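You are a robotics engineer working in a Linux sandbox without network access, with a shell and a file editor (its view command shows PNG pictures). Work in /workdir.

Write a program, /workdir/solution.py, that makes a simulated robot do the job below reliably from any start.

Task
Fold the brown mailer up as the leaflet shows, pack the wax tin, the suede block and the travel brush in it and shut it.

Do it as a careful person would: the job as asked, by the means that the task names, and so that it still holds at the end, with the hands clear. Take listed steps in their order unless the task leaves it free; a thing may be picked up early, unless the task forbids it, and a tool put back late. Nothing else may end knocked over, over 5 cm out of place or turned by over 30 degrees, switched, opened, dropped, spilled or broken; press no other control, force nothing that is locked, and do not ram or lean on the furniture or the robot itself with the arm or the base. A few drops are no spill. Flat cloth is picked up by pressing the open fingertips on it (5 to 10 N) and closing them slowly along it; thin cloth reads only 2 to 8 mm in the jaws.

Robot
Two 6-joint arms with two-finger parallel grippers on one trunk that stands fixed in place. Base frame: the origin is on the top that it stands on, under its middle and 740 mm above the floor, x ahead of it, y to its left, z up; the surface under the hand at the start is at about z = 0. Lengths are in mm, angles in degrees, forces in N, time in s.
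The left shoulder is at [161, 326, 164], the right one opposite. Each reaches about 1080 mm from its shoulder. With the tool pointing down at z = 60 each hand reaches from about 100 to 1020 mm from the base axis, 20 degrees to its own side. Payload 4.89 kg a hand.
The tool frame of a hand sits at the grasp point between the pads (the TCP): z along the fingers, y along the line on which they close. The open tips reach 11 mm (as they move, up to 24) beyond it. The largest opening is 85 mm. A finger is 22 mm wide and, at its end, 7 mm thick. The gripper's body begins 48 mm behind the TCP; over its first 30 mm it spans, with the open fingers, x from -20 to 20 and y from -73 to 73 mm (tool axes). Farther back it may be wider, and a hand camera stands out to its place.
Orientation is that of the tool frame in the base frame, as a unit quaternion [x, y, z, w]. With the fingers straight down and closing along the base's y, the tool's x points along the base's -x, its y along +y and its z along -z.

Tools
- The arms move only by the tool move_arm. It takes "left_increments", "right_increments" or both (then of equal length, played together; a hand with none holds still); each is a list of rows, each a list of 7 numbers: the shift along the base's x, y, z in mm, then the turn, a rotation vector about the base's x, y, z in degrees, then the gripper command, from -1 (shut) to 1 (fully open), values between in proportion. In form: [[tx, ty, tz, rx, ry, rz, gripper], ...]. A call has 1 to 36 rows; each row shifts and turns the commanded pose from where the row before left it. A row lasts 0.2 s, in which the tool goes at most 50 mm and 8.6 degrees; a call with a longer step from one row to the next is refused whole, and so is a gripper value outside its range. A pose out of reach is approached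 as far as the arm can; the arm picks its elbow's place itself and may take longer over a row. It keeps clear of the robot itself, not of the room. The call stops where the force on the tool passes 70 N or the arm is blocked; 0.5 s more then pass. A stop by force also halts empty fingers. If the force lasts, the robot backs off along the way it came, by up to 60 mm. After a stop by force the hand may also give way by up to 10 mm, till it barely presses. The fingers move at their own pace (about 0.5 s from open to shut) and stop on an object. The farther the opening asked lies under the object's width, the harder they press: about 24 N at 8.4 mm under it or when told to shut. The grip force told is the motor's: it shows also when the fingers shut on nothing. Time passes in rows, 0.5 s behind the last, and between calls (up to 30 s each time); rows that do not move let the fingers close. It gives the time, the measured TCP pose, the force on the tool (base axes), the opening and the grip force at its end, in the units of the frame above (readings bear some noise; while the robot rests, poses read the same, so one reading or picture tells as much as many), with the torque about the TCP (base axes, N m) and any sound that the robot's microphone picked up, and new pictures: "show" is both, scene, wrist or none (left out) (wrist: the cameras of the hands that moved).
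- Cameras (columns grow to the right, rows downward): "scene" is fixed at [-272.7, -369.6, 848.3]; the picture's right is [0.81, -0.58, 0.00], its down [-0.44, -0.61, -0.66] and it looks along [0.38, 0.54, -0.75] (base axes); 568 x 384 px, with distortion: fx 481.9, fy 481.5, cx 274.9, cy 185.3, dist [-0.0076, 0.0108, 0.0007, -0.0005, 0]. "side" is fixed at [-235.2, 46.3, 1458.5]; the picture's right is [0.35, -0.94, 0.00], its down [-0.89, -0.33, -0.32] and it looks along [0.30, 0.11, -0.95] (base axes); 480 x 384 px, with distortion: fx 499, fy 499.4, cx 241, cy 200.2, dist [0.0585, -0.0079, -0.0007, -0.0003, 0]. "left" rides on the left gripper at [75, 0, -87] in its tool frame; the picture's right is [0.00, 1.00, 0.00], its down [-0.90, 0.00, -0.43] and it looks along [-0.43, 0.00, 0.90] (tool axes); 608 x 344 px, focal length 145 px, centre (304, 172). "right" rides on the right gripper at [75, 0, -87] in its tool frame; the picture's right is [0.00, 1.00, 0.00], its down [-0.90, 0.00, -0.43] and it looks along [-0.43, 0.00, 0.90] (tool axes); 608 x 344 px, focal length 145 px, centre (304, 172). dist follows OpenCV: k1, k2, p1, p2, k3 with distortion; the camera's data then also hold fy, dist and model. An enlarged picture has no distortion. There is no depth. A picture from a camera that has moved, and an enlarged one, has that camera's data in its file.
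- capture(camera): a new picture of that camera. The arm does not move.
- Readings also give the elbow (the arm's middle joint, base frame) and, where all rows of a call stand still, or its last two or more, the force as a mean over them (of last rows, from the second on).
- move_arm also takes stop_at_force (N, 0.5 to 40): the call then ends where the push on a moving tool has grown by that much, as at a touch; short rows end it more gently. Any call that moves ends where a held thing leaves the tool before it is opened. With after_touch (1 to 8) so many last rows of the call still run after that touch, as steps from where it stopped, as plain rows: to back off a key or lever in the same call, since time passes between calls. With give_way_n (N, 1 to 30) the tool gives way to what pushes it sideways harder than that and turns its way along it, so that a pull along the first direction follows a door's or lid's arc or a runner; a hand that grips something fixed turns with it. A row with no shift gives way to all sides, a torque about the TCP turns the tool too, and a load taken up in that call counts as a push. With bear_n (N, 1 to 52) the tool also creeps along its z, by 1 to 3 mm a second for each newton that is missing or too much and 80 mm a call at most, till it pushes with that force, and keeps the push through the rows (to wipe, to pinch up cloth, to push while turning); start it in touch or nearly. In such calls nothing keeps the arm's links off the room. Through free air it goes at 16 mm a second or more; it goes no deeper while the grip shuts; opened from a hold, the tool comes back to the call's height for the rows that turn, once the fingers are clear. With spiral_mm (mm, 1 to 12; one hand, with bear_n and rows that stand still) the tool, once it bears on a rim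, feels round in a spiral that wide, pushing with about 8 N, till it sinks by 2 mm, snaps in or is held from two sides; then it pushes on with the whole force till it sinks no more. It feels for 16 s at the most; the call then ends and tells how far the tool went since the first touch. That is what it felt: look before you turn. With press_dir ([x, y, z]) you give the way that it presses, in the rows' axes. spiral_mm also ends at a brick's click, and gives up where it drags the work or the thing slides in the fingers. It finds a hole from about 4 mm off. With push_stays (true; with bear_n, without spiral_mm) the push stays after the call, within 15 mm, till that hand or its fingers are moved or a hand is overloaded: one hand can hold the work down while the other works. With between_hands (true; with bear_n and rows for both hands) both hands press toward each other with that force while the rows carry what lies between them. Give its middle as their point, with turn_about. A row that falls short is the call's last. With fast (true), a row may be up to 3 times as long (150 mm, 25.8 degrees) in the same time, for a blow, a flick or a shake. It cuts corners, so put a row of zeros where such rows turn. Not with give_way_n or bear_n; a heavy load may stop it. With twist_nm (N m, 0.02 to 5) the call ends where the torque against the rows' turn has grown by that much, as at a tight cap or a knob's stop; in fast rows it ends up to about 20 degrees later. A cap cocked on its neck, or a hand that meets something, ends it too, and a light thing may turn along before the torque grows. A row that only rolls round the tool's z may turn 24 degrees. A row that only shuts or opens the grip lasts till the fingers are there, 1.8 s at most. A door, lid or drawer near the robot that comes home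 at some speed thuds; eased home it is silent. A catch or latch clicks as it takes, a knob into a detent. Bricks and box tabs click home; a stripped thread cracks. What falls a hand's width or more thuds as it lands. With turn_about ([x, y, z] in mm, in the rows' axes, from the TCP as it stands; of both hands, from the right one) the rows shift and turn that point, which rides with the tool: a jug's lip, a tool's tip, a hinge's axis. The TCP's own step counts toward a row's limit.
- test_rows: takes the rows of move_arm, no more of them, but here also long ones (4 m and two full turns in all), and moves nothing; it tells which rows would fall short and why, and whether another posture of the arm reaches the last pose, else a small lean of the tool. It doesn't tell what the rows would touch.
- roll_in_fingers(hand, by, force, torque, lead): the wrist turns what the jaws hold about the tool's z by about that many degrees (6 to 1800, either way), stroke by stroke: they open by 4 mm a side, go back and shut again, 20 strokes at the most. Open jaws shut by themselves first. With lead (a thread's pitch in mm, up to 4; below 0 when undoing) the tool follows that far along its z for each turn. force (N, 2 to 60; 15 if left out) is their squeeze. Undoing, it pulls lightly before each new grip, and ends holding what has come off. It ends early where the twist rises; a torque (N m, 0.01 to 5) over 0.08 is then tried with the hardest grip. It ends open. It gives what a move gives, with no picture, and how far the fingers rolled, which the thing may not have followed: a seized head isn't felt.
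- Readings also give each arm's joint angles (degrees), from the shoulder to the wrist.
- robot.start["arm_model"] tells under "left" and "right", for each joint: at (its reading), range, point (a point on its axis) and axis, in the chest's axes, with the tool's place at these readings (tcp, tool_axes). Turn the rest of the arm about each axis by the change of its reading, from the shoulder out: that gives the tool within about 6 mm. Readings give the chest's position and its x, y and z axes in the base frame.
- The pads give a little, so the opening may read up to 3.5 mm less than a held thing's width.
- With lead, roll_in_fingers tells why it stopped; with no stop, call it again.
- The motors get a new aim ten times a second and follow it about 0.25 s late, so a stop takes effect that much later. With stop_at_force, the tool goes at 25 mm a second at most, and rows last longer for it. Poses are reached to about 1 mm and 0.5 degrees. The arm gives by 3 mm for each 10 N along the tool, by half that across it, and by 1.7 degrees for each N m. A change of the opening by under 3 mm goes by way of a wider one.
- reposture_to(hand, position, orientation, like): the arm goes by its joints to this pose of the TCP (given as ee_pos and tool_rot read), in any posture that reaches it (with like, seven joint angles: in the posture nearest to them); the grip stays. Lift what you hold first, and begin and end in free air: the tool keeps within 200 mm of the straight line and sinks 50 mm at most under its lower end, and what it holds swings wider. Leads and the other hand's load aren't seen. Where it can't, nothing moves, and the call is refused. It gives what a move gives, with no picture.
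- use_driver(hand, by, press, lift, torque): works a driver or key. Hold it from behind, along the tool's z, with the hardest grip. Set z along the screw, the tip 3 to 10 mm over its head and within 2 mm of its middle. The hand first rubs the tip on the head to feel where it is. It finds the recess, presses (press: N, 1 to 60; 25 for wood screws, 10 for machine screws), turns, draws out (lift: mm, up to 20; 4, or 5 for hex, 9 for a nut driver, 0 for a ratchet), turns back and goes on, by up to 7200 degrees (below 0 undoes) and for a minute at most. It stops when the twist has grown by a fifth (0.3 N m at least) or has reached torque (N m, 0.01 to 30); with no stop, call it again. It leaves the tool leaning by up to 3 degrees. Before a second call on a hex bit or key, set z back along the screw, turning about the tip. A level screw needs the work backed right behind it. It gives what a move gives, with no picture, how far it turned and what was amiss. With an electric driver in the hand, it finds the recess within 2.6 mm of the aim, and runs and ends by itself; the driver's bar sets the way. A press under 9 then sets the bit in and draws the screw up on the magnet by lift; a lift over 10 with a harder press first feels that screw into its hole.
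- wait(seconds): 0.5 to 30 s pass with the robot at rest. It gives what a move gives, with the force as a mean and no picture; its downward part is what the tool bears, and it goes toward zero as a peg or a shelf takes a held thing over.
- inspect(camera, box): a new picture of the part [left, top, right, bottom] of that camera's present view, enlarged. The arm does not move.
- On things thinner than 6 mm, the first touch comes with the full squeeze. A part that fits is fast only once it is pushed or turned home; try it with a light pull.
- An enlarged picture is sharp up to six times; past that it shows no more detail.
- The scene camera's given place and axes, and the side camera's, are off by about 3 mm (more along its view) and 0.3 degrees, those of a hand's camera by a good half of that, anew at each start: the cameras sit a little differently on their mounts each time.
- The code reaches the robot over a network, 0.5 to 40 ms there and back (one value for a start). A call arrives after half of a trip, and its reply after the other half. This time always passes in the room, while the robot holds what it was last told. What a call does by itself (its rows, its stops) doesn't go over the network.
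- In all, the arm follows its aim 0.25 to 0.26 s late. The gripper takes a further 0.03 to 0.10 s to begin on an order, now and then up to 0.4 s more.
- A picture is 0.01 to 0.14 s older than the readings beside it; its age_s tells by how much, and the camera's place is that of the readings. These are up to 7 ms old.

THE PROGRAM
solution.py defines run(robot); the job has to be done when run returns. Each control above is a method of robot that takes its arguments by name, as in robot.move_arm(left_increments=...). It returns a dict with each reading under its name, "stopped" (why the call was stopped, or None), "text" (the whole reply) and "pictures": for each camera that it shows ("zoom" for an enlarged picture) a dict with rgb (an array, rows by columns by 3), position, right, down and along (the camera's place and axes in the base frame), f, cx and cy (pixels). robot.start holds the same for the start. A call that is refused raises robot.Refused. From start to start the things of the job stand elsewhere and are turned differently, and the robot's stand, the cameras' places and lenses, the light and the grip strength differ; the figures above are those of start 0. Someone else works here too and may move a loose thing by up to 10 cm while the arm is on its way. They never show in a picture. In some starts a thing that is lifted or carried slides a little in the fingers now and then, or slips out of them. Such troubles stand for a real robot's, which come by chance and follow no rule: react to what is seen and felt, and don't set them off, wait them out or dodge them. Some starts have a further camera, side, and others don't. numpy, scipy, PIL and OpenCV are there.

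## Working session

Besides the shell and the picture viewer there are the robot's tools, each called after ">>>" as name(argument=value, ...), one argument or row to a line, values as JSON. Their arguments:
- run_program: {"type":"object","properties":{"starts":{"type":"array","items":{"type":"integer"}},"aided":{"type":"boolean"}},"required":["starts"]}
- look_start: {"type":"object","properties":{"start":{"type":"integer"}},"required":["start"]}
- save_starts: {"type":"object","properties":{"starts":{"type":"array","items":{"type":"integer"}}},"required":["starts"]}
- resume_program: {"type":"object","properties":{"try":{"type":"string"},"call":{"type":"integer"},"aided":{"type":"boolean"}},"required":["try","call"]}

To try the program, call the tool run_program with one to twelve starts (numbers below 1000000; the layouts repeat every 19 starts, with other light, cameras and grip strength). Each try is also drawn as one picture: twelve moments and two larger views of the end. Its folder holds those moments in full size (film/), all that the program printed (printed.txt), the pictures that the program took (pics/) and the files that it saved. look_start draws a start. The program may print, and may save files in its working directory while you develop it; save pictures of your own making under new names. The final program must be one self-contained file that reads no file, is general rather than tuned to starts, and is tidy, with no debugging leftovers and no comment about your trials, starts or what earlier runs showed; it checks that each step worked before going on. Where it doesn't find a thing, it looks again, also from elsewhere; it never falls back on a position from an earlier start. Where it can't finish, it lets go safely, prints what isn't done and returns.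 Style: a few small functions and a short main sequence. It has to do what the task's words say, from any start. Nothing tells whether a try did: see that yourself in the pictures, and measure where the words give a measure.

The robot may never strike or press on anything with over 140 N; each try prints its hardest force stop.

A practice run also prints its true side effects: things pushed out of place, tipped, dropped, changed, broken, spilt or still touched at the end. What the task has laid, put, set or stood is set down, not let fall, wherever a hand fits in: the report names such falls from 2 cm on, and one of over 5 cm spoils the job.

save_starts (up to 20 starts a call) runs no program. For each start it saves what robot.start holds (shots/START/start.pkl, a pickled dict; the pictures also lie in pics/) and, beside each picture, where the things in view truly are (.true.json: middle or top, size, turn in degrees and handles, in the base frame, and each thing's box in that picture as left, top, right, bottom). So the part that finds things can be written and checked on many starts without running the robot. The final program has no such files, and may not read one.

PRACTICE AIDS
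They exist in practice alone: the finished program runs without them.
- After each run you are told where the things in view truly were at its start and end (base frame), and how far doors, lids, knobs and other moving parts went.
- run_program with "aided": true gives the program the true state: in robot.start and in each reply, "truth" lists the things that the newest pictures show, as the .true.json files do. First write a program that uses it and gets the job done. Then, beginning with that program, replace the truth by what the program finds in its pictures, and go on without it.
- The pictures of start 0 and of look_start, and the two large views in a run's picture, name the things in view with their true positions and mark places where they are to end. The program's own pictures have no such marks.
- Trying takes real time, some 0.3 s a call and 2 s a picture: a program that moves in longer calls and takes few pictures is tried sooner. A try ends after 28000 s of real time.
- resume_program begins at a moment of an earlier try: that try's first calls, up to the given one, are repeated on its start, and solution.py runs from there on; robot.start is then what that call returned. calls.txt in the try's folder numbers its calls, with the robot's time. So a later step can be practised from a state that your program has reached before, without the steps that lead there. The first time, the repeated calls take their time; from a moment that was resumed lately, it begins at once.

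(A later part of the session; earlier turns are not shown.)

```bash
cd /workdir && ls && wc -l src/*.py && cat b.sh lg.sh && cat exp/dbg.py
```

```text
__pycache__
b.sh
exp
geo.py
lg.sh
loc
pics
rect.py
runs
s2.pk
shots
solution.py
src
src_old
start0
v
v.png
vis
  189 src/a_motion.py
   81 src/b_room.py
  162 src/b_see.py
   84 src/b_spot.py
  119 src/b_track.py
  254 src/c_fold.py
  148 src/d_pack.py
   92 src/e_close.py
   95 src/f_main.py
 1224 total
#!/bin/bash
cd /workdir; cat src/[a-y]_*.py exp/dbg.py "$@" > solution.py; python3 -m py_compile solution.py
#!/bin/bash
# lg.sh RUN [grep pattern]
cat /workdir/runs/$1*/log.txt | sed -E 's/ (o|t|i)[RL]=(8[5-9]|9[0-5])//g; s/ ~stops so far.*//; s/ ~head pan.*//; s/ t[RL]=84//g; s/ 1 (-?[0-9]+) 0\]/ \1]/' | grep -E "${2:-.}" | cut -c1-190

np.set_printoptions(precision=1, suppress=True, linewidth=200)
SHORT={'front wall':'front','back wall':'back','lid':'lid','tuck flap':'tuck'}
for _s,_n in(('left','L'),('right','R')):
    SHORT.update({_s+' front ear':'fe'+_n,_s+' back ear':'be'+_n,_s+' lid wing':'w'+_n,_s+' outer wall':'o'+_n,_s+' wall top':'t'+_n,_s+' inner wall':'i'+_n})
def log(*a):
    with open('log.txt','a') as f: print(*a,file=f)
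def things(r):
    t=r.get('truth') or []
    if isinstance(t,dict): t=t.get('things',t)
    return {x['name']:x for x in t}
def truth(A,cams=('scene','side')):
    T={}
    for c in cams:
        try: T.update(things(A.robot.capture(camera=c)))
        except A.robot.Refused: pass
    return T
def say(A,tag='',cams=('scene','side')):
    T=truth(A,cams); m=T.get('brown mailer')
    o=f"{tag} t={A.reading['time']:.1f} "+(f"[{m['centre'][0]:.0f} {m['centre'][1]:.0f} {m['centre'][2]:.0f} {m['yaw']:.0f} {m['tilt']}] " if m else '')
    o+=' '.join(f"{SHORT[n[13:]]}={t['now']:.0f}" for n,t in T.items() if 'now' in t and abs(t['now'])>1.5)
    for h in HANDS:
        F=A.force(h); e=A.felt(h).tip-A.at(h).tip
        if F[2]>15 and np.linalg.norm(F[:2])<10: o+=f' |{HANDS[h][0]}{F[2]:.0f}'
        elif np.linalg.norm(F)>1.8: o+=f" |{HANDS[h][0]} F{F} e{e}"
        if 1<A.read(h,'opening')<84: o+=f" o{A.read(h,'opening')}"
    if A.reading['stopped']: o+=' STOP '+str(A.reading['stopped'])
    for line in A.reading.get('text','').split('\n'):
        if not line.startswith(('left_','right_','chest','time','left joints','right joints','stopped')) and line.strip(): o+=' ~'+line[:120]
    log(re.sub(r' (fe|be)[RL]=(8[6-9]|9[0-5])','',o)); return T
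def reframe(A,T):
    m=T['brown mailer']; A.set_frame(m['centre'][0],m['centre'][1],m['yaw'])
def come_in(A):
    A.move({h:[Way(vec(*A.at(h).tip[:2],380),None,0)] for h in HANDS})
def look(A,tag):
    T=say(A,tag); keep(A,tag,('left','right','scene'),T=T)
    if 'brown mailer' in T: reframe(A,T)
import pickle
NSHOT=[0]
def keep(A,tag,cams=('left','right'),T=None):
    pics={}; T=dict(T or {})
    for c in cams:
        try: r=A.robot.capture(camera=c)
        except A.robot.Refused: continue
        pics[c]=r['pictures'][c]; T.update(things(r))
    NSHOT[0]+=1; pickle.dump(dict(tag=tag,pics=pics,truth=T,t=A.reading['time'],frame=(*A.origin[:2],A.axes.as_rotvec(degrees=True)[2]),hands={h:(*A.measured(h),A.opening[h]) for h in HANDS}),open(f'k{NSHOT[0]:02d}_{tag}.pk','wb')); return T
```

```bash
cd /workdir && cat src/a_motion.py src/b_room.py
```

```text
import re
import numpy as np
import cv2
from collections import namedtuple
from scipy.spatial.transform import Rotation

HANDS = {-1: "left", 1: "right"}
PAN_X, PAN_Y = 60.0, 420.0
CARD = 1.5


class Failed(Exception):
    """A step that could not be done."""


def vec(*values):
    return np.array(values, float)


def unit(degrees):
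    return vec(np.cos(np.radians(degrees)), np.sin(np.radians(degrees)))


def wrap(degrees, period=360):
    return (degrees + period / 2) % period - period / 2


def spin(x=0.0, y=0.0, z=0.0):
    return Rotation.from_rotvec(np.radians([x, y, z]))


def tip_reach(opening):
    """How far the fingertips stand beyond the tool's centre point."""
    return np.sqrt(57.5 ** 2 - (opening / 2 - 5.5) ** 2) - 33.1


def down(camera, lean_x=0.0, lean_y=0.0):
    """Fingers down, the camera toward that bearing, the wrist leaning toward +x and +y."""
    return spin(y=lean_x) * spin(x=-lean_y) * spin(z=camera) * spin(x=180)


def bearing(v):
    return np.degrees(np.arctan2(v[1], v[0]))


def pan_axis(hand):
    return vec(PAN_X, -hand * PAN_Y)


def stretch(hand, wrist):
    """The bearing in which that arm stretches to have its wrist there. The hand's camera cannot swing through it."""
    reach = wrist[:2] - pan_axis(hand)
    return bearing(reach) - hand * np.degrees(np.arcsin(min(1, 133.3 / np.linalg.norm(reach))))


# A waypoint: the point between the fingertips, the tool's turn, the opening, and mm per row to get there.
Way = namedtuple("Way", "tip turn opening pace", defaults=(None, None, 45.0))


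def along(way, distance, **changes):
    """The waypoint moved along its own fingers."""
    return way._replace(tip=way.tip + way.turn.apply([0, 0, distance]), **changes)


def above(way, height, **changes):
    return way._replace(tip=way.tip + [0, 0, height], **changes)


class Arms:
    """Moves the hands (-1 left, 1 right) along waypoints given in a frame on the table."""

    def __init__(self, robot):
        self.robot, self.reading = robot, robot.start
        self.origin, self.axes, self.standing = vec(0, 0, 0), spin(), []
        self.opening = {h: float(np.clip(self.read(h, "opening"), 0, 85)) for h in HANDS}
        self.aim = {h: self.measured(h) for h in HANDS}

    def read(self, hand, name):
        return np.array(self.reading[f"{HANDS[hand]}_{name}"], float)

    def measured(self, hand):
        return self.read(hand, "ee_pos"), Rotation.from_quat(self.read(hand, "tool_rot"))

    def set_frame(self, x, y, yaw):
        self.origin, self.axes = vec(x, y, self.origin[2]), spin(z=yaw)

    def force(self, hand):
        return self.axes.inv().apply(self.read(hand, "ft_force"))

    def heard(self, sound):
        return sound in self.reading["text"]

    def stretch_way(self, hand):
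        """The level direction in which that arm stretches out."""
        return self.axes.inv().apply([*unit(stretch(hand, self.aim[hand][0])), 0])[:2]

    def to_base(self, way):
        return way._replace(tip=self.origin + self.axes.apply(way.tip), turn=self.axes * way.turn)

    def from_base(self, way):
        return way._replace(tip=self.axes.inv().apply(way.tip - self.origin), turn=self.axes.inv() * way.turn)

    def local(self, pose, opening):
        tip = pose[0] + pose[1].apply([0, 0, tip_reach(opening)])
        return self.from_base(Way(tip, pose[1], opening))

    def at(self, hand):
        return self.local(self.aim[hand], self.opening[hand])

    def felt(self, hand):
        return self.local(self.measured(hand), float(np.clip(self.read(hand, "opening"), 0, 85)))

    def trust_reading(self, *hands):
        """In free air, count from where the hand really is, which cancels the arm's sag."""
        for hand in hands:
            self.aim[hand] = self.measured(hand)

    def poses(self, hand, ways):
        """One tool pose and opening for each row along the waypoints."""
        here, out = self.at(hand), []
        for way in ways:
            if way.tip is None and way.opening is not None:
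                way = along(here, tip_reach(way.opening) - tip_reach(here.opening), opening=way.opening)
            way = Way(*(old if new is None else new for old, new in zip(here, way)))
            shift, turn = np.subtract(way.tip, here.tip), (way.turn * here.turn.inv()).as_rotvec()
            sweep = np.degrees(np.linalg.norm(turn))
            count = max(np.linalg.norm(shift) / way.pace, sweep / min(8.0, way.pace), 1.0)
            for part in np.linspace(0, 1, int(np.ceil(count - 1e-6)) + 1)[1:]:
                opening = here.opening + part * (way.opening - here.opening)
                tool = self.axes * Rotation.from_rotvec(part * turn) * here.turn
                tip = self.origin + self.axes.apply(here.tip + part * shift)
                out.append((tip - tool.apply([0, 0, tip_reach(opening)]), tool, opening))
            here = way
        return out

    def move(self, paths, **options):
        """Plays each hand's waypoints together. After a slip or a jolt to the other hand it goes on where it stopped."""
        plans = {h: self.poses(h, ways) for h, ways in paths.items()}
        resting = {h: [(*self.aim[h], self.opening[h])] for h in HANDS if h not in plans}
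        first, length, stops = 0, max(map(len, plans.values())), 0
        while first < length:
            steps = range(first, min(first + 36, length))
            rows = {f"{HANDS[h]}_increments": [self.row(h, *plan[min(i, len(plan) - 1)]) for i in steps] for h, plan in plans.items()}
            self.reading = self.robot.move_arm(**rows, **options)
            stop = self.reading["stopped"]
            if not stop:
                first += 36
                continue
            stops, row = stops + 1, re.search(r"row (\d+)", stop)
            first += int(row.group(1)) - 1 if row else 0
            self.opening.update({h: plan[min(first, len(plan) - 1)][2] for h, plan in plans.items()})
            self.trust_reading(*HANDS)
            if "stop_at_force" in options:
                return
            if stops > 3 or not ("left the tool" in stop or any(f"({HANDS[h]} hand)" in stop for h in resting)):
                raise Failed(stop)
            plans.update(resting)

    def row(self, hand, place, tool, opening):
        """The next row for move_arm, shortened to what a row may do."""
        shift, turn = place - self.aim[hand][0], np.degrees((tool * self.aim[hand][1].inv()).as_rotvec())
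        part = min(1.0, 49.9 / (np.linalg.norm(shift) + 1e-9), 8.55 / (np.linalg.norm(turn) + 1e-9))
        self.aim[hand], self.opening[hand] = (self.aim[hand][0] + part * shift, spin(*part * turn) * self.aim[hand][1]), opening
        return [float(v) for v in (*part * shift, *part * turn, np.clip(opening / 42.5 - 1, -1, 1))]

    def go(self, hand, *ways, **options):
        return self.move({hand: ways}, **options)


def pause(seconds):
    return [Way(None)] * round(seconds / 0.2)


def rise(arms, height, *hands):
    """Lifts the hands straight up, if they are lower than that."""
    arms.move({h: [Way(vec(*arms.at(h).tip[:2], max(height, arms.at(h).tip[2])))] for h in hands})


def let_go(arms):
    """Sets down or frees whatever the hands hold, and lifts them off the work."""
    for hand in HANDS:
        width = float(arms.read(hand, "opening"))
        if width > arms.opening[hand] + 1:
            if width > 18:
                arms.go(hand, Way(arms.at(hand).tip * [1, 1, 0], pace=5), stop_at_force=5)
            arms.go(hand, Way(None, opening=min(85, width + 18)), *pause(0.4))
        if arms.at(hand).tip[2] < 100:
            arms.go(hand, along(arms.at(hand), -45, pace=15))
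    rise(arms, 130, *HANDS)


def balls(*rods):
    """Rows of x, y, z and radius that fill these rods, each given by its ends and radius."""
    return np.vstack([np.linspace([*a, r], [*b, r], 2 + int(np.linalg.norm(np.subtract(a, b)) / 30)) for a, b, r in rods])


def gap(these, those):
    return (np.linalg.norm(these[:, None, :3] - those[None, :, :3], axis=2) - these[:, 3:] - those[:, 3]).min()


MAST = balls(((0, 0, 0), (0, 0, 30), 48), ((-60, 0, 75), (35, 0, 75), 25), ((10, 0, 80), (-110, 0, 850), 20))


def arm_shape(hand, way):
    """Balls for the arm's base and upper arm, its forearm and its hand, and the degrees that its joints have left."""
    mirror = vec(1, hand, 1, 1)
    tip, (camera, jaws, fingers) = way.tip * mirror[:3], way.turn.apply(np.eye(3)) * mirror[:3]
    wrist, shoulder = tip - 266 * fingers, vec(*pan_axis(1), 163)
    ahead, side = vec(*unit(stretch(1, wrist)), 0), vec(*unit(stretch(1, wrist) + 90), 0)
    outer = np.cross(fingers, side) / np.linalg.norm(np.cross(fingers, side))
    knee = wrist - 100 * outer - 127 * side
    span = vec((knee - shoulder) @ ahead, knee[2] - 163)
    length = np.clip(np.linalg.norm(span), 40, 816)
    lift = unit(bearing(span) + np.degrees(np.arccos((425 ** 2 + length ** 2 - 392 ** 2) / (850 * length))))
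    elbow = shoulder + 425 * (lift[0] * ahead + [0, 0, lift[1]])
    near = balls((shoulder - [0, 0, 143], shoulder, 62), (shoulder + 58 * side, shoulder + 158 * side, 60), (shoulder + 138 * side, elbow + 138 * side, 50))
    middle = balls((elbow + 20 * side, elbow + 150 * side, 57), (elbow + 7 * side, knee, 38))
    far = balls((knee - 20 * side, knee + 110 * side, 41), (wrist - 110 * outer, wrist - 10 * outer, 41), (wrist - 22 * fingers, tip - 114 * fingers, 41),
                (tip - 134 * fingers + 40 * camera, tip - 123 * fingers + 81 * camera, 24), (tip - 90 * fingers - 55 * jaws, tip - 90 * fingers + 55 * jaws, 20))
    twist = abs(bearing([-camera @ outer, camera @ np.cross(fingers, outer)]))
    return near * mirror, middle * mirror, far * mirror, min(175 - twist, (length - 118) / 2, (810 - length) / 2)


def room(hand, way, obstacles):
    """About how many millimetres the arm has to spare at a waypoint in the base frame."""
    near, middle, far, joints = arm_shape(hand, way)
    whole = np.vstack([near, middle, far])
    return min(2 * joints, gap(near, far) - 45, gap(whole, MAST), gap(whole, obstacles),
               (far[:, 2] - far[:, 3]).min() + 10, 690 - (far[:, 0] + far[:, 3]).max())


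def roomiest(options, room_of, enough):
    """The first option that has room enough, else the one with the most."""
    tried = []
    for option in options:
        tried.append((room_of(option), option))
        if tried[-1][0] >= enough:
            break
    return max(tried, key=lambda pair: pair[0])[1]


def polar_path(hand, here, goal, height, wider):
    """Waypoints in the base frame, at one height, round the arm's own base and the way that the wrist can turn."""
    def polar(way):
        fingers, reach = way.turn.apply([0, 0, 1]), way.tip[:2] - pan_axis(hand)
        lean = vec(fingers[1], -fingers[0], 0) * np.degrees(np.arccos(min(1, -fingers[2]))) / (np.hypot(*fingers[:2]) + 1e-9)
        twist = bearing((spin(*-lean) * way.turn).apply([1, 0, 0])) - stretch(hand, way.tip - 266 * fingers)
        return vec(np.linalg.norm(reach), (hand * bearing(reach) + 120) % 360 - 120, twist % 360, *lean)

    start, end, ways = polar(here), polar(goal), []
    steps = int(np.abs((end - start) / [45, 2600 / max(start[0], end[0]), 7.5, 7.5, 7.5, 7.5]).max()) + 1
    for part in np.linspace(0, 1, steps + 1)[1:]:
        radius, angle, twist, *lean = start + part * (end - start)
        tip = vec(*pan_axis(hand) + (radius + wider * np.sin(np.pi * part)) * unit(hand * angle), height)
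        ways.append(Way(tip, spin(*lean) * down(twist + stretch(hand, tip + spin(*lean).apply([0, 0, 266]))), goal.opening))
    return ways


def route(arms, hand, goal, height):
    """Waypoints to the goal at that height, or higher or wider where the other arm or something tall is in the way."""
    here, obstacles = arms.at(hand), np.vstack([*arm_shape(-hand, arms.to_base(arms.at(-hand)))[:3], *arms.standing])
    paths = (polar_path(hand, arms.to_base(here), arms.to_base(goal), height + higher, wider) for higher in (0, 100) for wider in (0, 50, -50, 100, -100))
    path = roomiest(paths, lambda ways: min(room(hand, way, obstacles) for way in ways), 10)
    return [Way(vec(*here.tip[:2], max(path[0].tip[2], here.tip[2]))), *map(arms.from_base, path), goal]


def stand_by(arms, hand):
    goal = arms.from_base(Way(vec(340, -hand * 250, 280), down(180), 0))
    if np.linalg.norm(goal.tip - arms.at(hand).tip) > 20:
        arms.go(hand, *route(arms, hand, goal, 280))
```

```bash
cd /workdir && cat src/b_see.py src/b_spot.py src/b_track.py
```

```text
def both_halves(*outline):
    return [*outline, *((-x, y) for x, y in outline[::-1])]


def blank_panels():
    """Each panel's parent, a point and the direction of its crease, and its outline on the flat blank."""
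    ear = [(83.5, 51.5), (125, 51.5), (128.5, 55), (128.5, 93), (103, 107.5), (83.5, 109)]
    wing = [(77.5, 112.5), (90, 116), (100, 121), (110, 128), (120, 138), (131.5, 152), (131.5, 181.5), (77.5, 200)]
    corner = [vec(52, 239.5) + 22 * unit(a) for a in range(0, 91, 15)]
    notch = [vec(0, -110) + 10.5 * unit(a) for a in (0, 30, 60)]
    panels = {"floor": (None, (0, 0), (1, 0), both_halves((85.8, -48.7), (85.8, 48.7))),
              "front": ("floor", (0, -48.7), (-1, 0), both_halves((83.5, -48.7), (83.5, -110), *notch, (0, -99.5))),
              "back": ("floor", (0, 48.7), (1, 0), both_halves((83.5, 48.7), (83.5, 110.4))),
              "lid": ("back", (0, 110.4), (1, 0), both_halves((77.5, 110.4), (77.5, 205.3))),
              "tuck": ("lid", (0, 205.3), (1, 0), both_halves((74, 205.3), *corner))}
    for hand, side in HANDS.items():
        for name, parent, outline in (("front ear", "front", np.multiply(ear, (1, -1))), ("back ear", "back", ear), ("wing", "lid", wing),
                                      ("wall", "floor", [(85.8, -49), (147.8, -49), (147.8, 49), (85.8, 49)]),
                                      ("rim", f"{side} wall", [(147.8, -47), (152.3, -47), (152.3, 47), (147.8, 47)]),
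                                      ("inner", f"{side} rim", [(152.3, -46.5), (213.3, -43.3), (213.3, 43.3), (152.3, 46.5)])):
            panels[f"{side} {name}"] = (parent, (hand * outline[0][0], 0), (0, -hand), np.multiply(outline, (hand, 1)))
    return panels


PANELS = blank_panels()
CREASES = list(PANELS)[1:]


def edge_pairs(outline):
    """Points every few millimetres round an outline, each followed by one a little farther on."""
    points = []
    for a, b in zip(np.array(outline), np.roll(outline, -1, 0)):
        count = int(np.linalg.norm(b - a) / 6)
        points += [a + (b - a) * (k + 0.5 + step) / count for k in range(count) for step in (0, 0.1)]
    return points


CORNERS = [np.array([(*p, 0, 1) for p in panel[3]]) for panel in PANELS.values()]
EDGES = [np.array([(*p, 0, 1) for p in edge_pairs(panel[3])]) for panel in PANELS.values()]


def folded(shape, points):
    """Each panel's points in the base frame, for a shape that gives x, y, yaw and the creases' angles."""
    frames = {}
    for name, (parent, point, axis, _) in PANELS.items():
        frame = np.eye(4)
        if parent:
            frame[:3, :3] = cv2.Rodrigues(np.radians(shape[name]) * vec(*axis, 0))[0]
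            frame[:3, 3] = vec(*point, 0) - frame[:3, :2] @ point
        else:
            frame[:3, :3], frame[:3, 3] = cv2.Rodrigues(np.radians([0, 0, shape["yaw"]]))[0], (shape["x"], shape["y"], CARD / 2)
        frames[name] = frames.get(parent, np.eye(4)) @ frame
    return [p @ frame[:3].T for p, frame in zip(points, frames.values())]


def flat(x, y, yaw):
    return {"x": x, "y": y, "yaw": yaw, **dict.fromkeys(CREASES, 0.0)}


def camera_axes(picture):
    return np.array([picture["right"], picture["down"], picture["along"]])


def in_view(picture, points):
    return (points - picture["position"]) @ camera_axes(picture).T


def pixels(picture, seen):
    return seen[..., :2] / np.maximum(seen[..., 2:], 1) * picture["f"] + (picture["cx"], picture["cy"])


def sample(image, where):
    return cv2.remap(image, where.astype(np.float32), None, cv2.INTER_LINEAR, borderValue=0)


def ramp(values, low, high):
    return np.clip((values - low) / (high - low), 0, 1).astype(np.float32)


# Edges of the open gripper in its own camera's view, in the tool frame: two ends, and a step toward the background.
GRIPPER_EDGES = (((-10.4, 42.6, 5), (-10.4, 42.6, -25), (0, -0.9, 0)), ((11.6, 43.6, 8.1), (11.6, 48, 8.1), (0, 0, 0.9)),
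                 ((12.6, 8, -49.4), (12.6, 12, -49.4), (0, 0, 0.45)))


def mount_error(picture, place, turn):
    """How far a hand's camera sits off its given place, along its own axes, from where it sees the dark gripper."""
    errors = np.mgrid[-4:4:25j, -4:4:25j, -7:7:43j].reshape(3, -1).T
    green, contrast = cv2.GaussianBlur(picture["rgb"][..., 1].astype(np.float32), (0, 0), 0.8), 0
    for side in (-1, 1):
        points = np.vstack([(np.linspace(a, b, 5) + np.multiply(step, side)) * (1, y, 1) for a, b, step in GRIPPER_EDGES for y in (-1, 1)])
        contrast += side * sample(green, pixels(picture, in_view(picture, place + turn.apply(points)) - errors[:, None])).sum(axis=1)
    return errors[np.argmax(contrast - (errors ** 2).sum(axis=1))]


def tinted(picture):
    """Adds colour maps to a picture. They rest on ratios of the channels, which shade hardly changes."""
    r, g, b = 100 * np.log(cv2.GaussianBlur(picture["rgb"].astype(np.float32), (0, 0), 0.8) + 8).transpose(2, 0, 1)
    warm, yellow = r - g, g - b
    telling = np.maximum(ramp(np.hypot(warm - 2, yellow - 6), 11, 19), ramp(g, 460, 485))
    card = np.clip((yellow + 0.5 * warm - 24) / 12, -1, 1) * telling
    return {**picture, "card": card, "table": ramp(-warm, 0, 6) * ramp(yellow + 0.4 * warm, -2, 4) * ramp(g, 385, 400), "red": ramp(warm - yellow, 8, 35),
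            "blue": ramp(-yellow, 15, 40), "orange": ramp(warm + yellow, 35, 85), "light": r / 100}


def silhouette(picture, outlines):
    mask = np.zeros(picture["rgb"].shape[:2], np.uint8)
    for outline in outlines:
        seen, kept = in_view(picture, outline), []
        for a, b in zip(seen, np.roll(seen, -1, 0)):
            kept += [a] * int(a[2] > 8) + [a + (b - a) * (8 - a[2]) / (b[2] - a[2] + 1e-9)] * int((a[2] > 8) != (b[2] > 8))
        if kept:
            cv2.fillPoly(mask, [np.int32(8 * pixels(picture, np.array(kept)))], 1, shift=3)
    return mask


def agreement(shape, pictures):
    outlines = folded(shape, CORNERS)
    return sum(float((silhouette(p, outlines) * p["card"]).sum()) for p in pictures)


def edge_errors(picture, shape, points, reach):
    """How many mm the card's outline lies off the model's, at the points where that shows; and how each change moves them."""
    seen, mask = in_view(picture, points), silhouette(picture, folded(shape, CORNERS))
    place, scale = pixels(picture, seen[:, ::2]), seen[0, ::2, 2] / picture["f"]
    normal = (pixels(picture, seen[0, 1::2]) - place[0]) @ [[0, 1], [-1, 0]]
    normal /= np.linalg.norm(normal, axis=1, keepdims=True) + 1e-9
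    inside = sample(mask, place[0, :, None] + normal[:, None] * vec(-2.5, 2.5)[:, None]).astype(int) @ (1, -1)
    normal *= inside[:, None]
    steps = np.arange(-reach - 4, reach + 5)
    profile = sample(picture["card"], place[0, :, None] + normal[:, None] * steps[:, None])
    smooth = cv2.blur(profile, (3, 1))
    clear = np.minimum(smooth[:, 1:-7], -smooth[:, 7:-1])
    best = np.argmax(clear - 0.3 * (steps[4:-4] / reach) ** 2, axis=1)
    window = np.take_along_axis(profile, best[:, None] + np.arange(9), axis=1)
    offset = best - reach - 4.5 + ramp(window, -0.3, 0.3).sum(axis=1)
    good = (clear.max(axis=1) > 0.4) & (seen[0, ::2, 2] > 25)
    moves = np.einsum("pni,ni->np", place[1:] - place[0], normal)
    return (offset * scale - CARD / 2)[good], (moves * scale[:, None])[good]


def fitted(guess, doubts, pictures):
    """The shape near the guess whose outline best meets the pictures; doubts tells what may be off, and how far."""
    shape, spread = dict(guess), vec(*doubts.values())
    for reach, near in ((30, 12), (20, 8), (14, 5), (10, 3), (8, 2), (6, 1.5), (6, 1.5)):
        points = np.array([np.vstack(folded(s, EDGES)) for s in (shape, *({**shape, k: shape[k] + 0.1} for k in doubts))])
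        errors, moves = map(np.concatenate, zip(*(edge_errors(p, shape, points, reach) for p in pictures)))
        moves, strayed, step = 10 * moves, vec(*(shape[k] - guess[k] for k in doubts)), np.zeros(len(doubts))
        for _ in range(4):
            weighted = moves.T / (1 + ((errors - moves @ step) / near) ** 2) ** 2 / (2 * near) ** 2
            step = np.linalg.solve(weighted @ moves + np.diag(spread ** -2), weighted @ errors - strayed / spread ** 2)
        shape.update({k: shape[k] + change for k, change in zip(doubts, step)})
    return shape, errors


def shifted_onto(shape, pictures):
    """Slides and turns a shape till it covers the card in the pictures best."""
    for step in (40, 40, 25, 25, 15, 15, 8, 8, 4):
        for key, size in (("x", step), ("y", step), ("yaw", step / 4)):
            shape = max(({**shape, key: shape[key] + way * size} for way in (0, -1, 1)), key=lambda s: agreement(s, pictures))
    return shape


def oblong(length, width, middle=0.0):
    return np.array(both_halves((length / 2, -width / 2), (length / 2, width / 2))) + (middle, 0)


def disc(radius):
    return np.array([radius * unit(a) for a in range(0, 360, 15)])


# An item's size; the marks on its top, each a colour map, outlines and their usual contrast; its place in the box,
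# whether it lies across the box there, and the lean of the hand that packs it, whose jaws close along the box.
Item = namedtuple("Item", "size marks place across lean")
ITEMS = {
    "wax tin": Item((52, 52, 17), [("red", [disc(26)], 0.25), ("light", [disc(20)], 0.6)], (19, -14), False, 0),
    "suede block": Item((58, 27, 16), [("blue", [oblong(32, 27)], 0.5), ("light", [oblong(13, 27, x) for x in (-22.5, 22.5)], 0.4)], (16, 29), False, -10),
    "travel brush": Item((80, 28, 22), [("orange", [oblong(80, 28)], 0.5)], (-33, 1.5), True, 0),
}


class Area:
    """A rectangle of the table, cut into square cells."""

    def __init__(self, low, high, cell):
        self.cell = cell
        self.xy = np.dstack(np.meshgrid(np.arange(low[0], high[0], cell), np.arange(low[1], high[1], cell)))

    def seen(self, picture, colour, z):
        """One of a picture's colour maps as it would look from straight above, for things at that height."""
        return sample(picture[colour], pixels(picture, in_view(picture, np.insert(self.xy, 2, z, axis=2))))

    def distance(self, point):
        return np.linalg.norm(self.xy - point[:2], axis=2)

    def clearance(self, mask):
        """Each cell's distance to the nearest marked one."""
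        return np.minimum(cv2.distanceTransform(np.uint8(mask == 0), cv2.DIST_L2, 5), 1000) * self.cell

    def marked(self, outlines):
        mask = np.zeros(self.xy.shape[:2], np.uint8)
        for outline in outlines:
            cv2.fillPoly(mask, [np.int32(8 * (outline[:, :2] - self.xy[0, 0]) / self.cell)], 1, shift=3)
        return mask


def placed(outline, x, y, yaw):
    return outline[:, :2] @ [unit(yaw), unit(yaw + 90)] + (x, y)


def stencil(outlines, yaw, cell, sides=(0, 0)):
    """A filter for the contrast of outlines with their surroundings, except where the thing's own sides show."""
    half = cell * np.ceil((np.linalg.norm(np.vstack(outlines)[:, :2], axis=1).max() + np.linalg.norm(sides) + 12) / cell)
    square = Area((-half, -half), (half + cell / 2,) * 2, cell)
    inside = square.marked([placed(o, 0, 0, yaw) for o in outlines])
    body = square.marked([placed(o, *np.multiply(sides, part), yaw) for o in outlines for part in (0, 0.5, 1)])
    around = (cv2.distanceTransform(1 - body, cv2.DIST_L2, 5) * cell <= 5 + cell) - body
    return np.float32(inside / inside.sum() - around / around.sum())


def best_match(area, yaws, score):
    """The highest of score(yaw) over the area, and its x, y and yaw."""
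    peaks = [(cv2.minMaxLoc(score(yaw)), yaw) for yaw in yaws]
    (_, value, _, (column, row)), yaw = max(peaks, key=lambda peak: peak[0][1])
    return value, vec(*area.xy[row, column], yaw)


def spot_blank(pictures):
    area, outlines = Area((-250, -600), (650, 600), 5), folded(flat(0, 0, 0), CORNERS)
    card = sum(area.seen(p, "card", CARD) for p in pictures) / len(pictures)
    return best_match(area, range(0, 360, 4), lambda yaw: cv2.filter2D(card, -1, stencil(outlines, yaw, area.cell)))


def spot_item(item, pictures, area, allowed, base=0.0, near=None):
    """How clearly the pictures show that item in an area, and where. With a pose near the true one it is more exact."""
    top = base + item.size[2]
    sides = (0, 0) if near is None else (pictures[0]["position"][:2] - near[:2]) * 15 / (pictures[0]["position"][2] - top)
    maps = [sum(area.seen(p, colour, top) for p in pictures) / len(pictures) for colour, _, _ in item.marks]

    def score(yaw):
        marks = [cv2.filter2D(seen, -1, stencil(outlines, yaw, area.cell, sides)) / usual for seen, (_, outlines, usual) in zip(maps, item.marks)]
        return np.maximum(marks, 0).prod(axis=0) ** (1 / len(marks)) * allowed

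    yaws = range(0, 180, 10) if near is None else near[2] + np.arange(-12, 13, 1.5)
    return best_match(area, [0] if item.size[0] == item.size[1] else yaws, score)


class Table(Area):
    """A map of the table top: how far it reaches, where it is bare, and what stands on it."""

    def __init__(self, pictures, shape):
        super().__init__((-200, -800), (760, 800), 5)
        seen = np.max([self.seen(p, "table", 0) for p in pictures], axis=0) > 0.5
        seen = (self.clearance(self.clearance(~seen) > 15) <= 15) | self.marked(folded(shape, CORNERS))
        columns, rows = (np.flatnonzero(counts > 0.3 * counts.max()) for counts in (seen.sum(axis=0), seen.sum(axis=1)))
        self.top = np.zeros(seen.shape, bool)
        self.top[rows[0]:rows[-1], columns[0]:columns[-1]] = True
        self.edge = self.xy[0, columns[-1], 0]
        self.bare = self.top & (self.clearance(self.clearance(seen) > 35) > 55)
        covered = self.top & (seen == 0) & (self.xy[..., 0] > 280)
        _, patches, sizes, _ = cv2.connectedComponentsWithStats(np.uint8(covered))
        self.tall = self.clearance(self.clearance(covered & (sizes[patches, 4] > 1000)) > 50) > 50
        rim = self.xy[self.tall & (self.clearance(~self.tall) < 40)][::60]
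        self.standing = [(*xy, z, 15) for xy in rim for z in (20, 75, 130, 185, 240)]


# Places from which the hands look over the table: ahead, aside, up, and the wrist's lean.
VIEWS = (((270, 150, 300, 25), (360, 330, 310, 35)), ((340, 110, 330, 38), (400, 430, 330, 15)))
SWAYING = {"front": 2, "back": 3, "lid": 4, "tuck": 4, **{f"{side} {part}": 4 for side in HANDS.values() for part in ("front ear", "back ear", "wing")}}


class Eyes:
    """Keeps track of the table, the mailer and the items with the cameras on the hands."""

    def __init__(self, arms):
        self.arms, self.items = arms, {}
        self.mount = {h: mount_error(arms.reading["pictures"][name], *arms.measured(h)) for h, name in HANDS.items()}
        self.shape = self.seen = self.table = None

    def picture(self, hand):
        picture = self.arms.robot.capture(camera=HANDS[hand])["pictures"][HANDS[hand]]
        return tinted({**picture, "position": picture["position"] + self.mount[hand] @ camera_axes(picture)})

    def overview(self, views):
        pictures, arms = [], self.arms
        for x, y, z, lean in views:
            arms.move({h: route(arms, h, arms.from_base(Way(vec(x, -h * y, z), down(180, lean), 0)), 330) for h in HANDS})
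            pictures += [self.picture(h) for h in HANDS]
        return pictures

    def survey(self):
        """Finds the flat blank, maps the table and finds the items."""
        pictures = []
        for views in VIEWS:
            pictures += self.overview(views)
            score, pose = spot_blank(pictures)
            if score > 0.6:
                self.shape = flat(*pose)
                self.follow(pictures=pictures)
                self.table = Table(pictures, self.shape)
                self.arms.standing = self.table.standing
                for name in ITEMS:
                    self.search(name, pictures)
                return
        raise Failed("the mailer is not to be seen")

    def pose(self):
        return vec(self.shape["x"], self.shape["y"], wrap(self.shape["yaw"]))

    def follow(self, angles=(), pictures=None):
        """Measures the mailer afresh, after a step that was to bring creases to these angles; the hands' frame goes with it."""
        pictures, angles = pictures or [self.picture(h) for h in HANDS], dict(angles)
        blends = {part: {**self.shape, **{k: part * v + (1 - part) * self.shape[k] for k, v in angles.items()}} for part in np.arange(0, 1.15, 0.1)}
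        self.shape = blends[max(blends, key=lambda part: agreement(blends[part], pictures) - 25 * abs(part - 1))]
        doubts = {"x": 6, "y": 6, "yaw": 3, **{k: v for k, v in SWAYING.items() if abs(self.shape[k]) > 5}, **dict.fromkeys(angles, 6)}
        self.seen, errors = fitted(self.shape, doubts, pictures)
        if (np.abs(errors) < 2.5).sum() < max(40, len(errors) / 2):
            self.seen, errors = fitted(shifted_onto(self.shape, pictures), doubts, pictures)
        if len(errors) > 30:
            self.shape.update({k: self.seen[k] for k in ("x", "y", "yaw")})
        self.arms.set_frame(*self.pose())
        return self.seen

    def apart(self, name, area, distance=24):
        """The cells of an area that lie so far from the other items."""
        return np.all([area.distance(pose) > distance for other, pose in self.items.items() if other != name], axis=0)

    def search(self, name, pictures=None):
        """Looks for an item all over the table, from other places too if need be."""
        allowed = self.table.top & ~self.table.tall & self.apart(name, self.table)
        for views in VIEWS * 2:
            score, pose = spot_item(ITEMS[name], pictures or self.overview(views), self.table, allowed)
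            if score > 0.15:
                self.items[name] = pose
                return
            pictures = None
        raise Failed(f"the {name} is not to be seen")

    def close_look(self, name, picture, near, reach, base=0.0):
        """The exact pose of an item that lies within that reach of a place, or None."""
        wide = Area(near[:2] - reach - 60, near[:2] + reach + 60, 2.5)
        likely = self.apart(name, wide) * (wide.distance(near) < reach) * (1 - wide.distance(near) / 400)
        pose = spot_item(ITEMS[name], [picture], wide, likely, base)[1]
        narrow = Area(pose[:2] - 70, pose[:2] + 70, 1)
        score, pose = spot_item(ITEMS[name], [picture], narrow, narrow.distance(pose) < 14, base, pose)
        return pose if score > 0.4 else None

    def relocate(self, name, hand, near):
        """Notes where an item lies now. Tells whether that hand saw it close by; else it is sought all over the table."""
        pose = self.close_look(name, self.picture(hand), near, 130)
        if pose is None:
            self.search(name)
        else:
            self.items[name] = pose
        return pose is not None

    def obstacles(self, name=None):
        """Balls for what stands on the table, the mailer's raised panels and the other items."""
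        found = [*self.table.standing, *((*p, 3) for p in np.vstack(folded(self.shape, EDGES))[::4] if p[2] > 8)]
        for other, pose in self.items.items():
            length, width, _ = ITEMS[other].size
            if other != name:
                found += [(*(pose[:2] + part * (length - width) * unit(pose[2])), 10, width / 2) for part in (-0.5, 0, 0.5)]
        return np.array(found)
```

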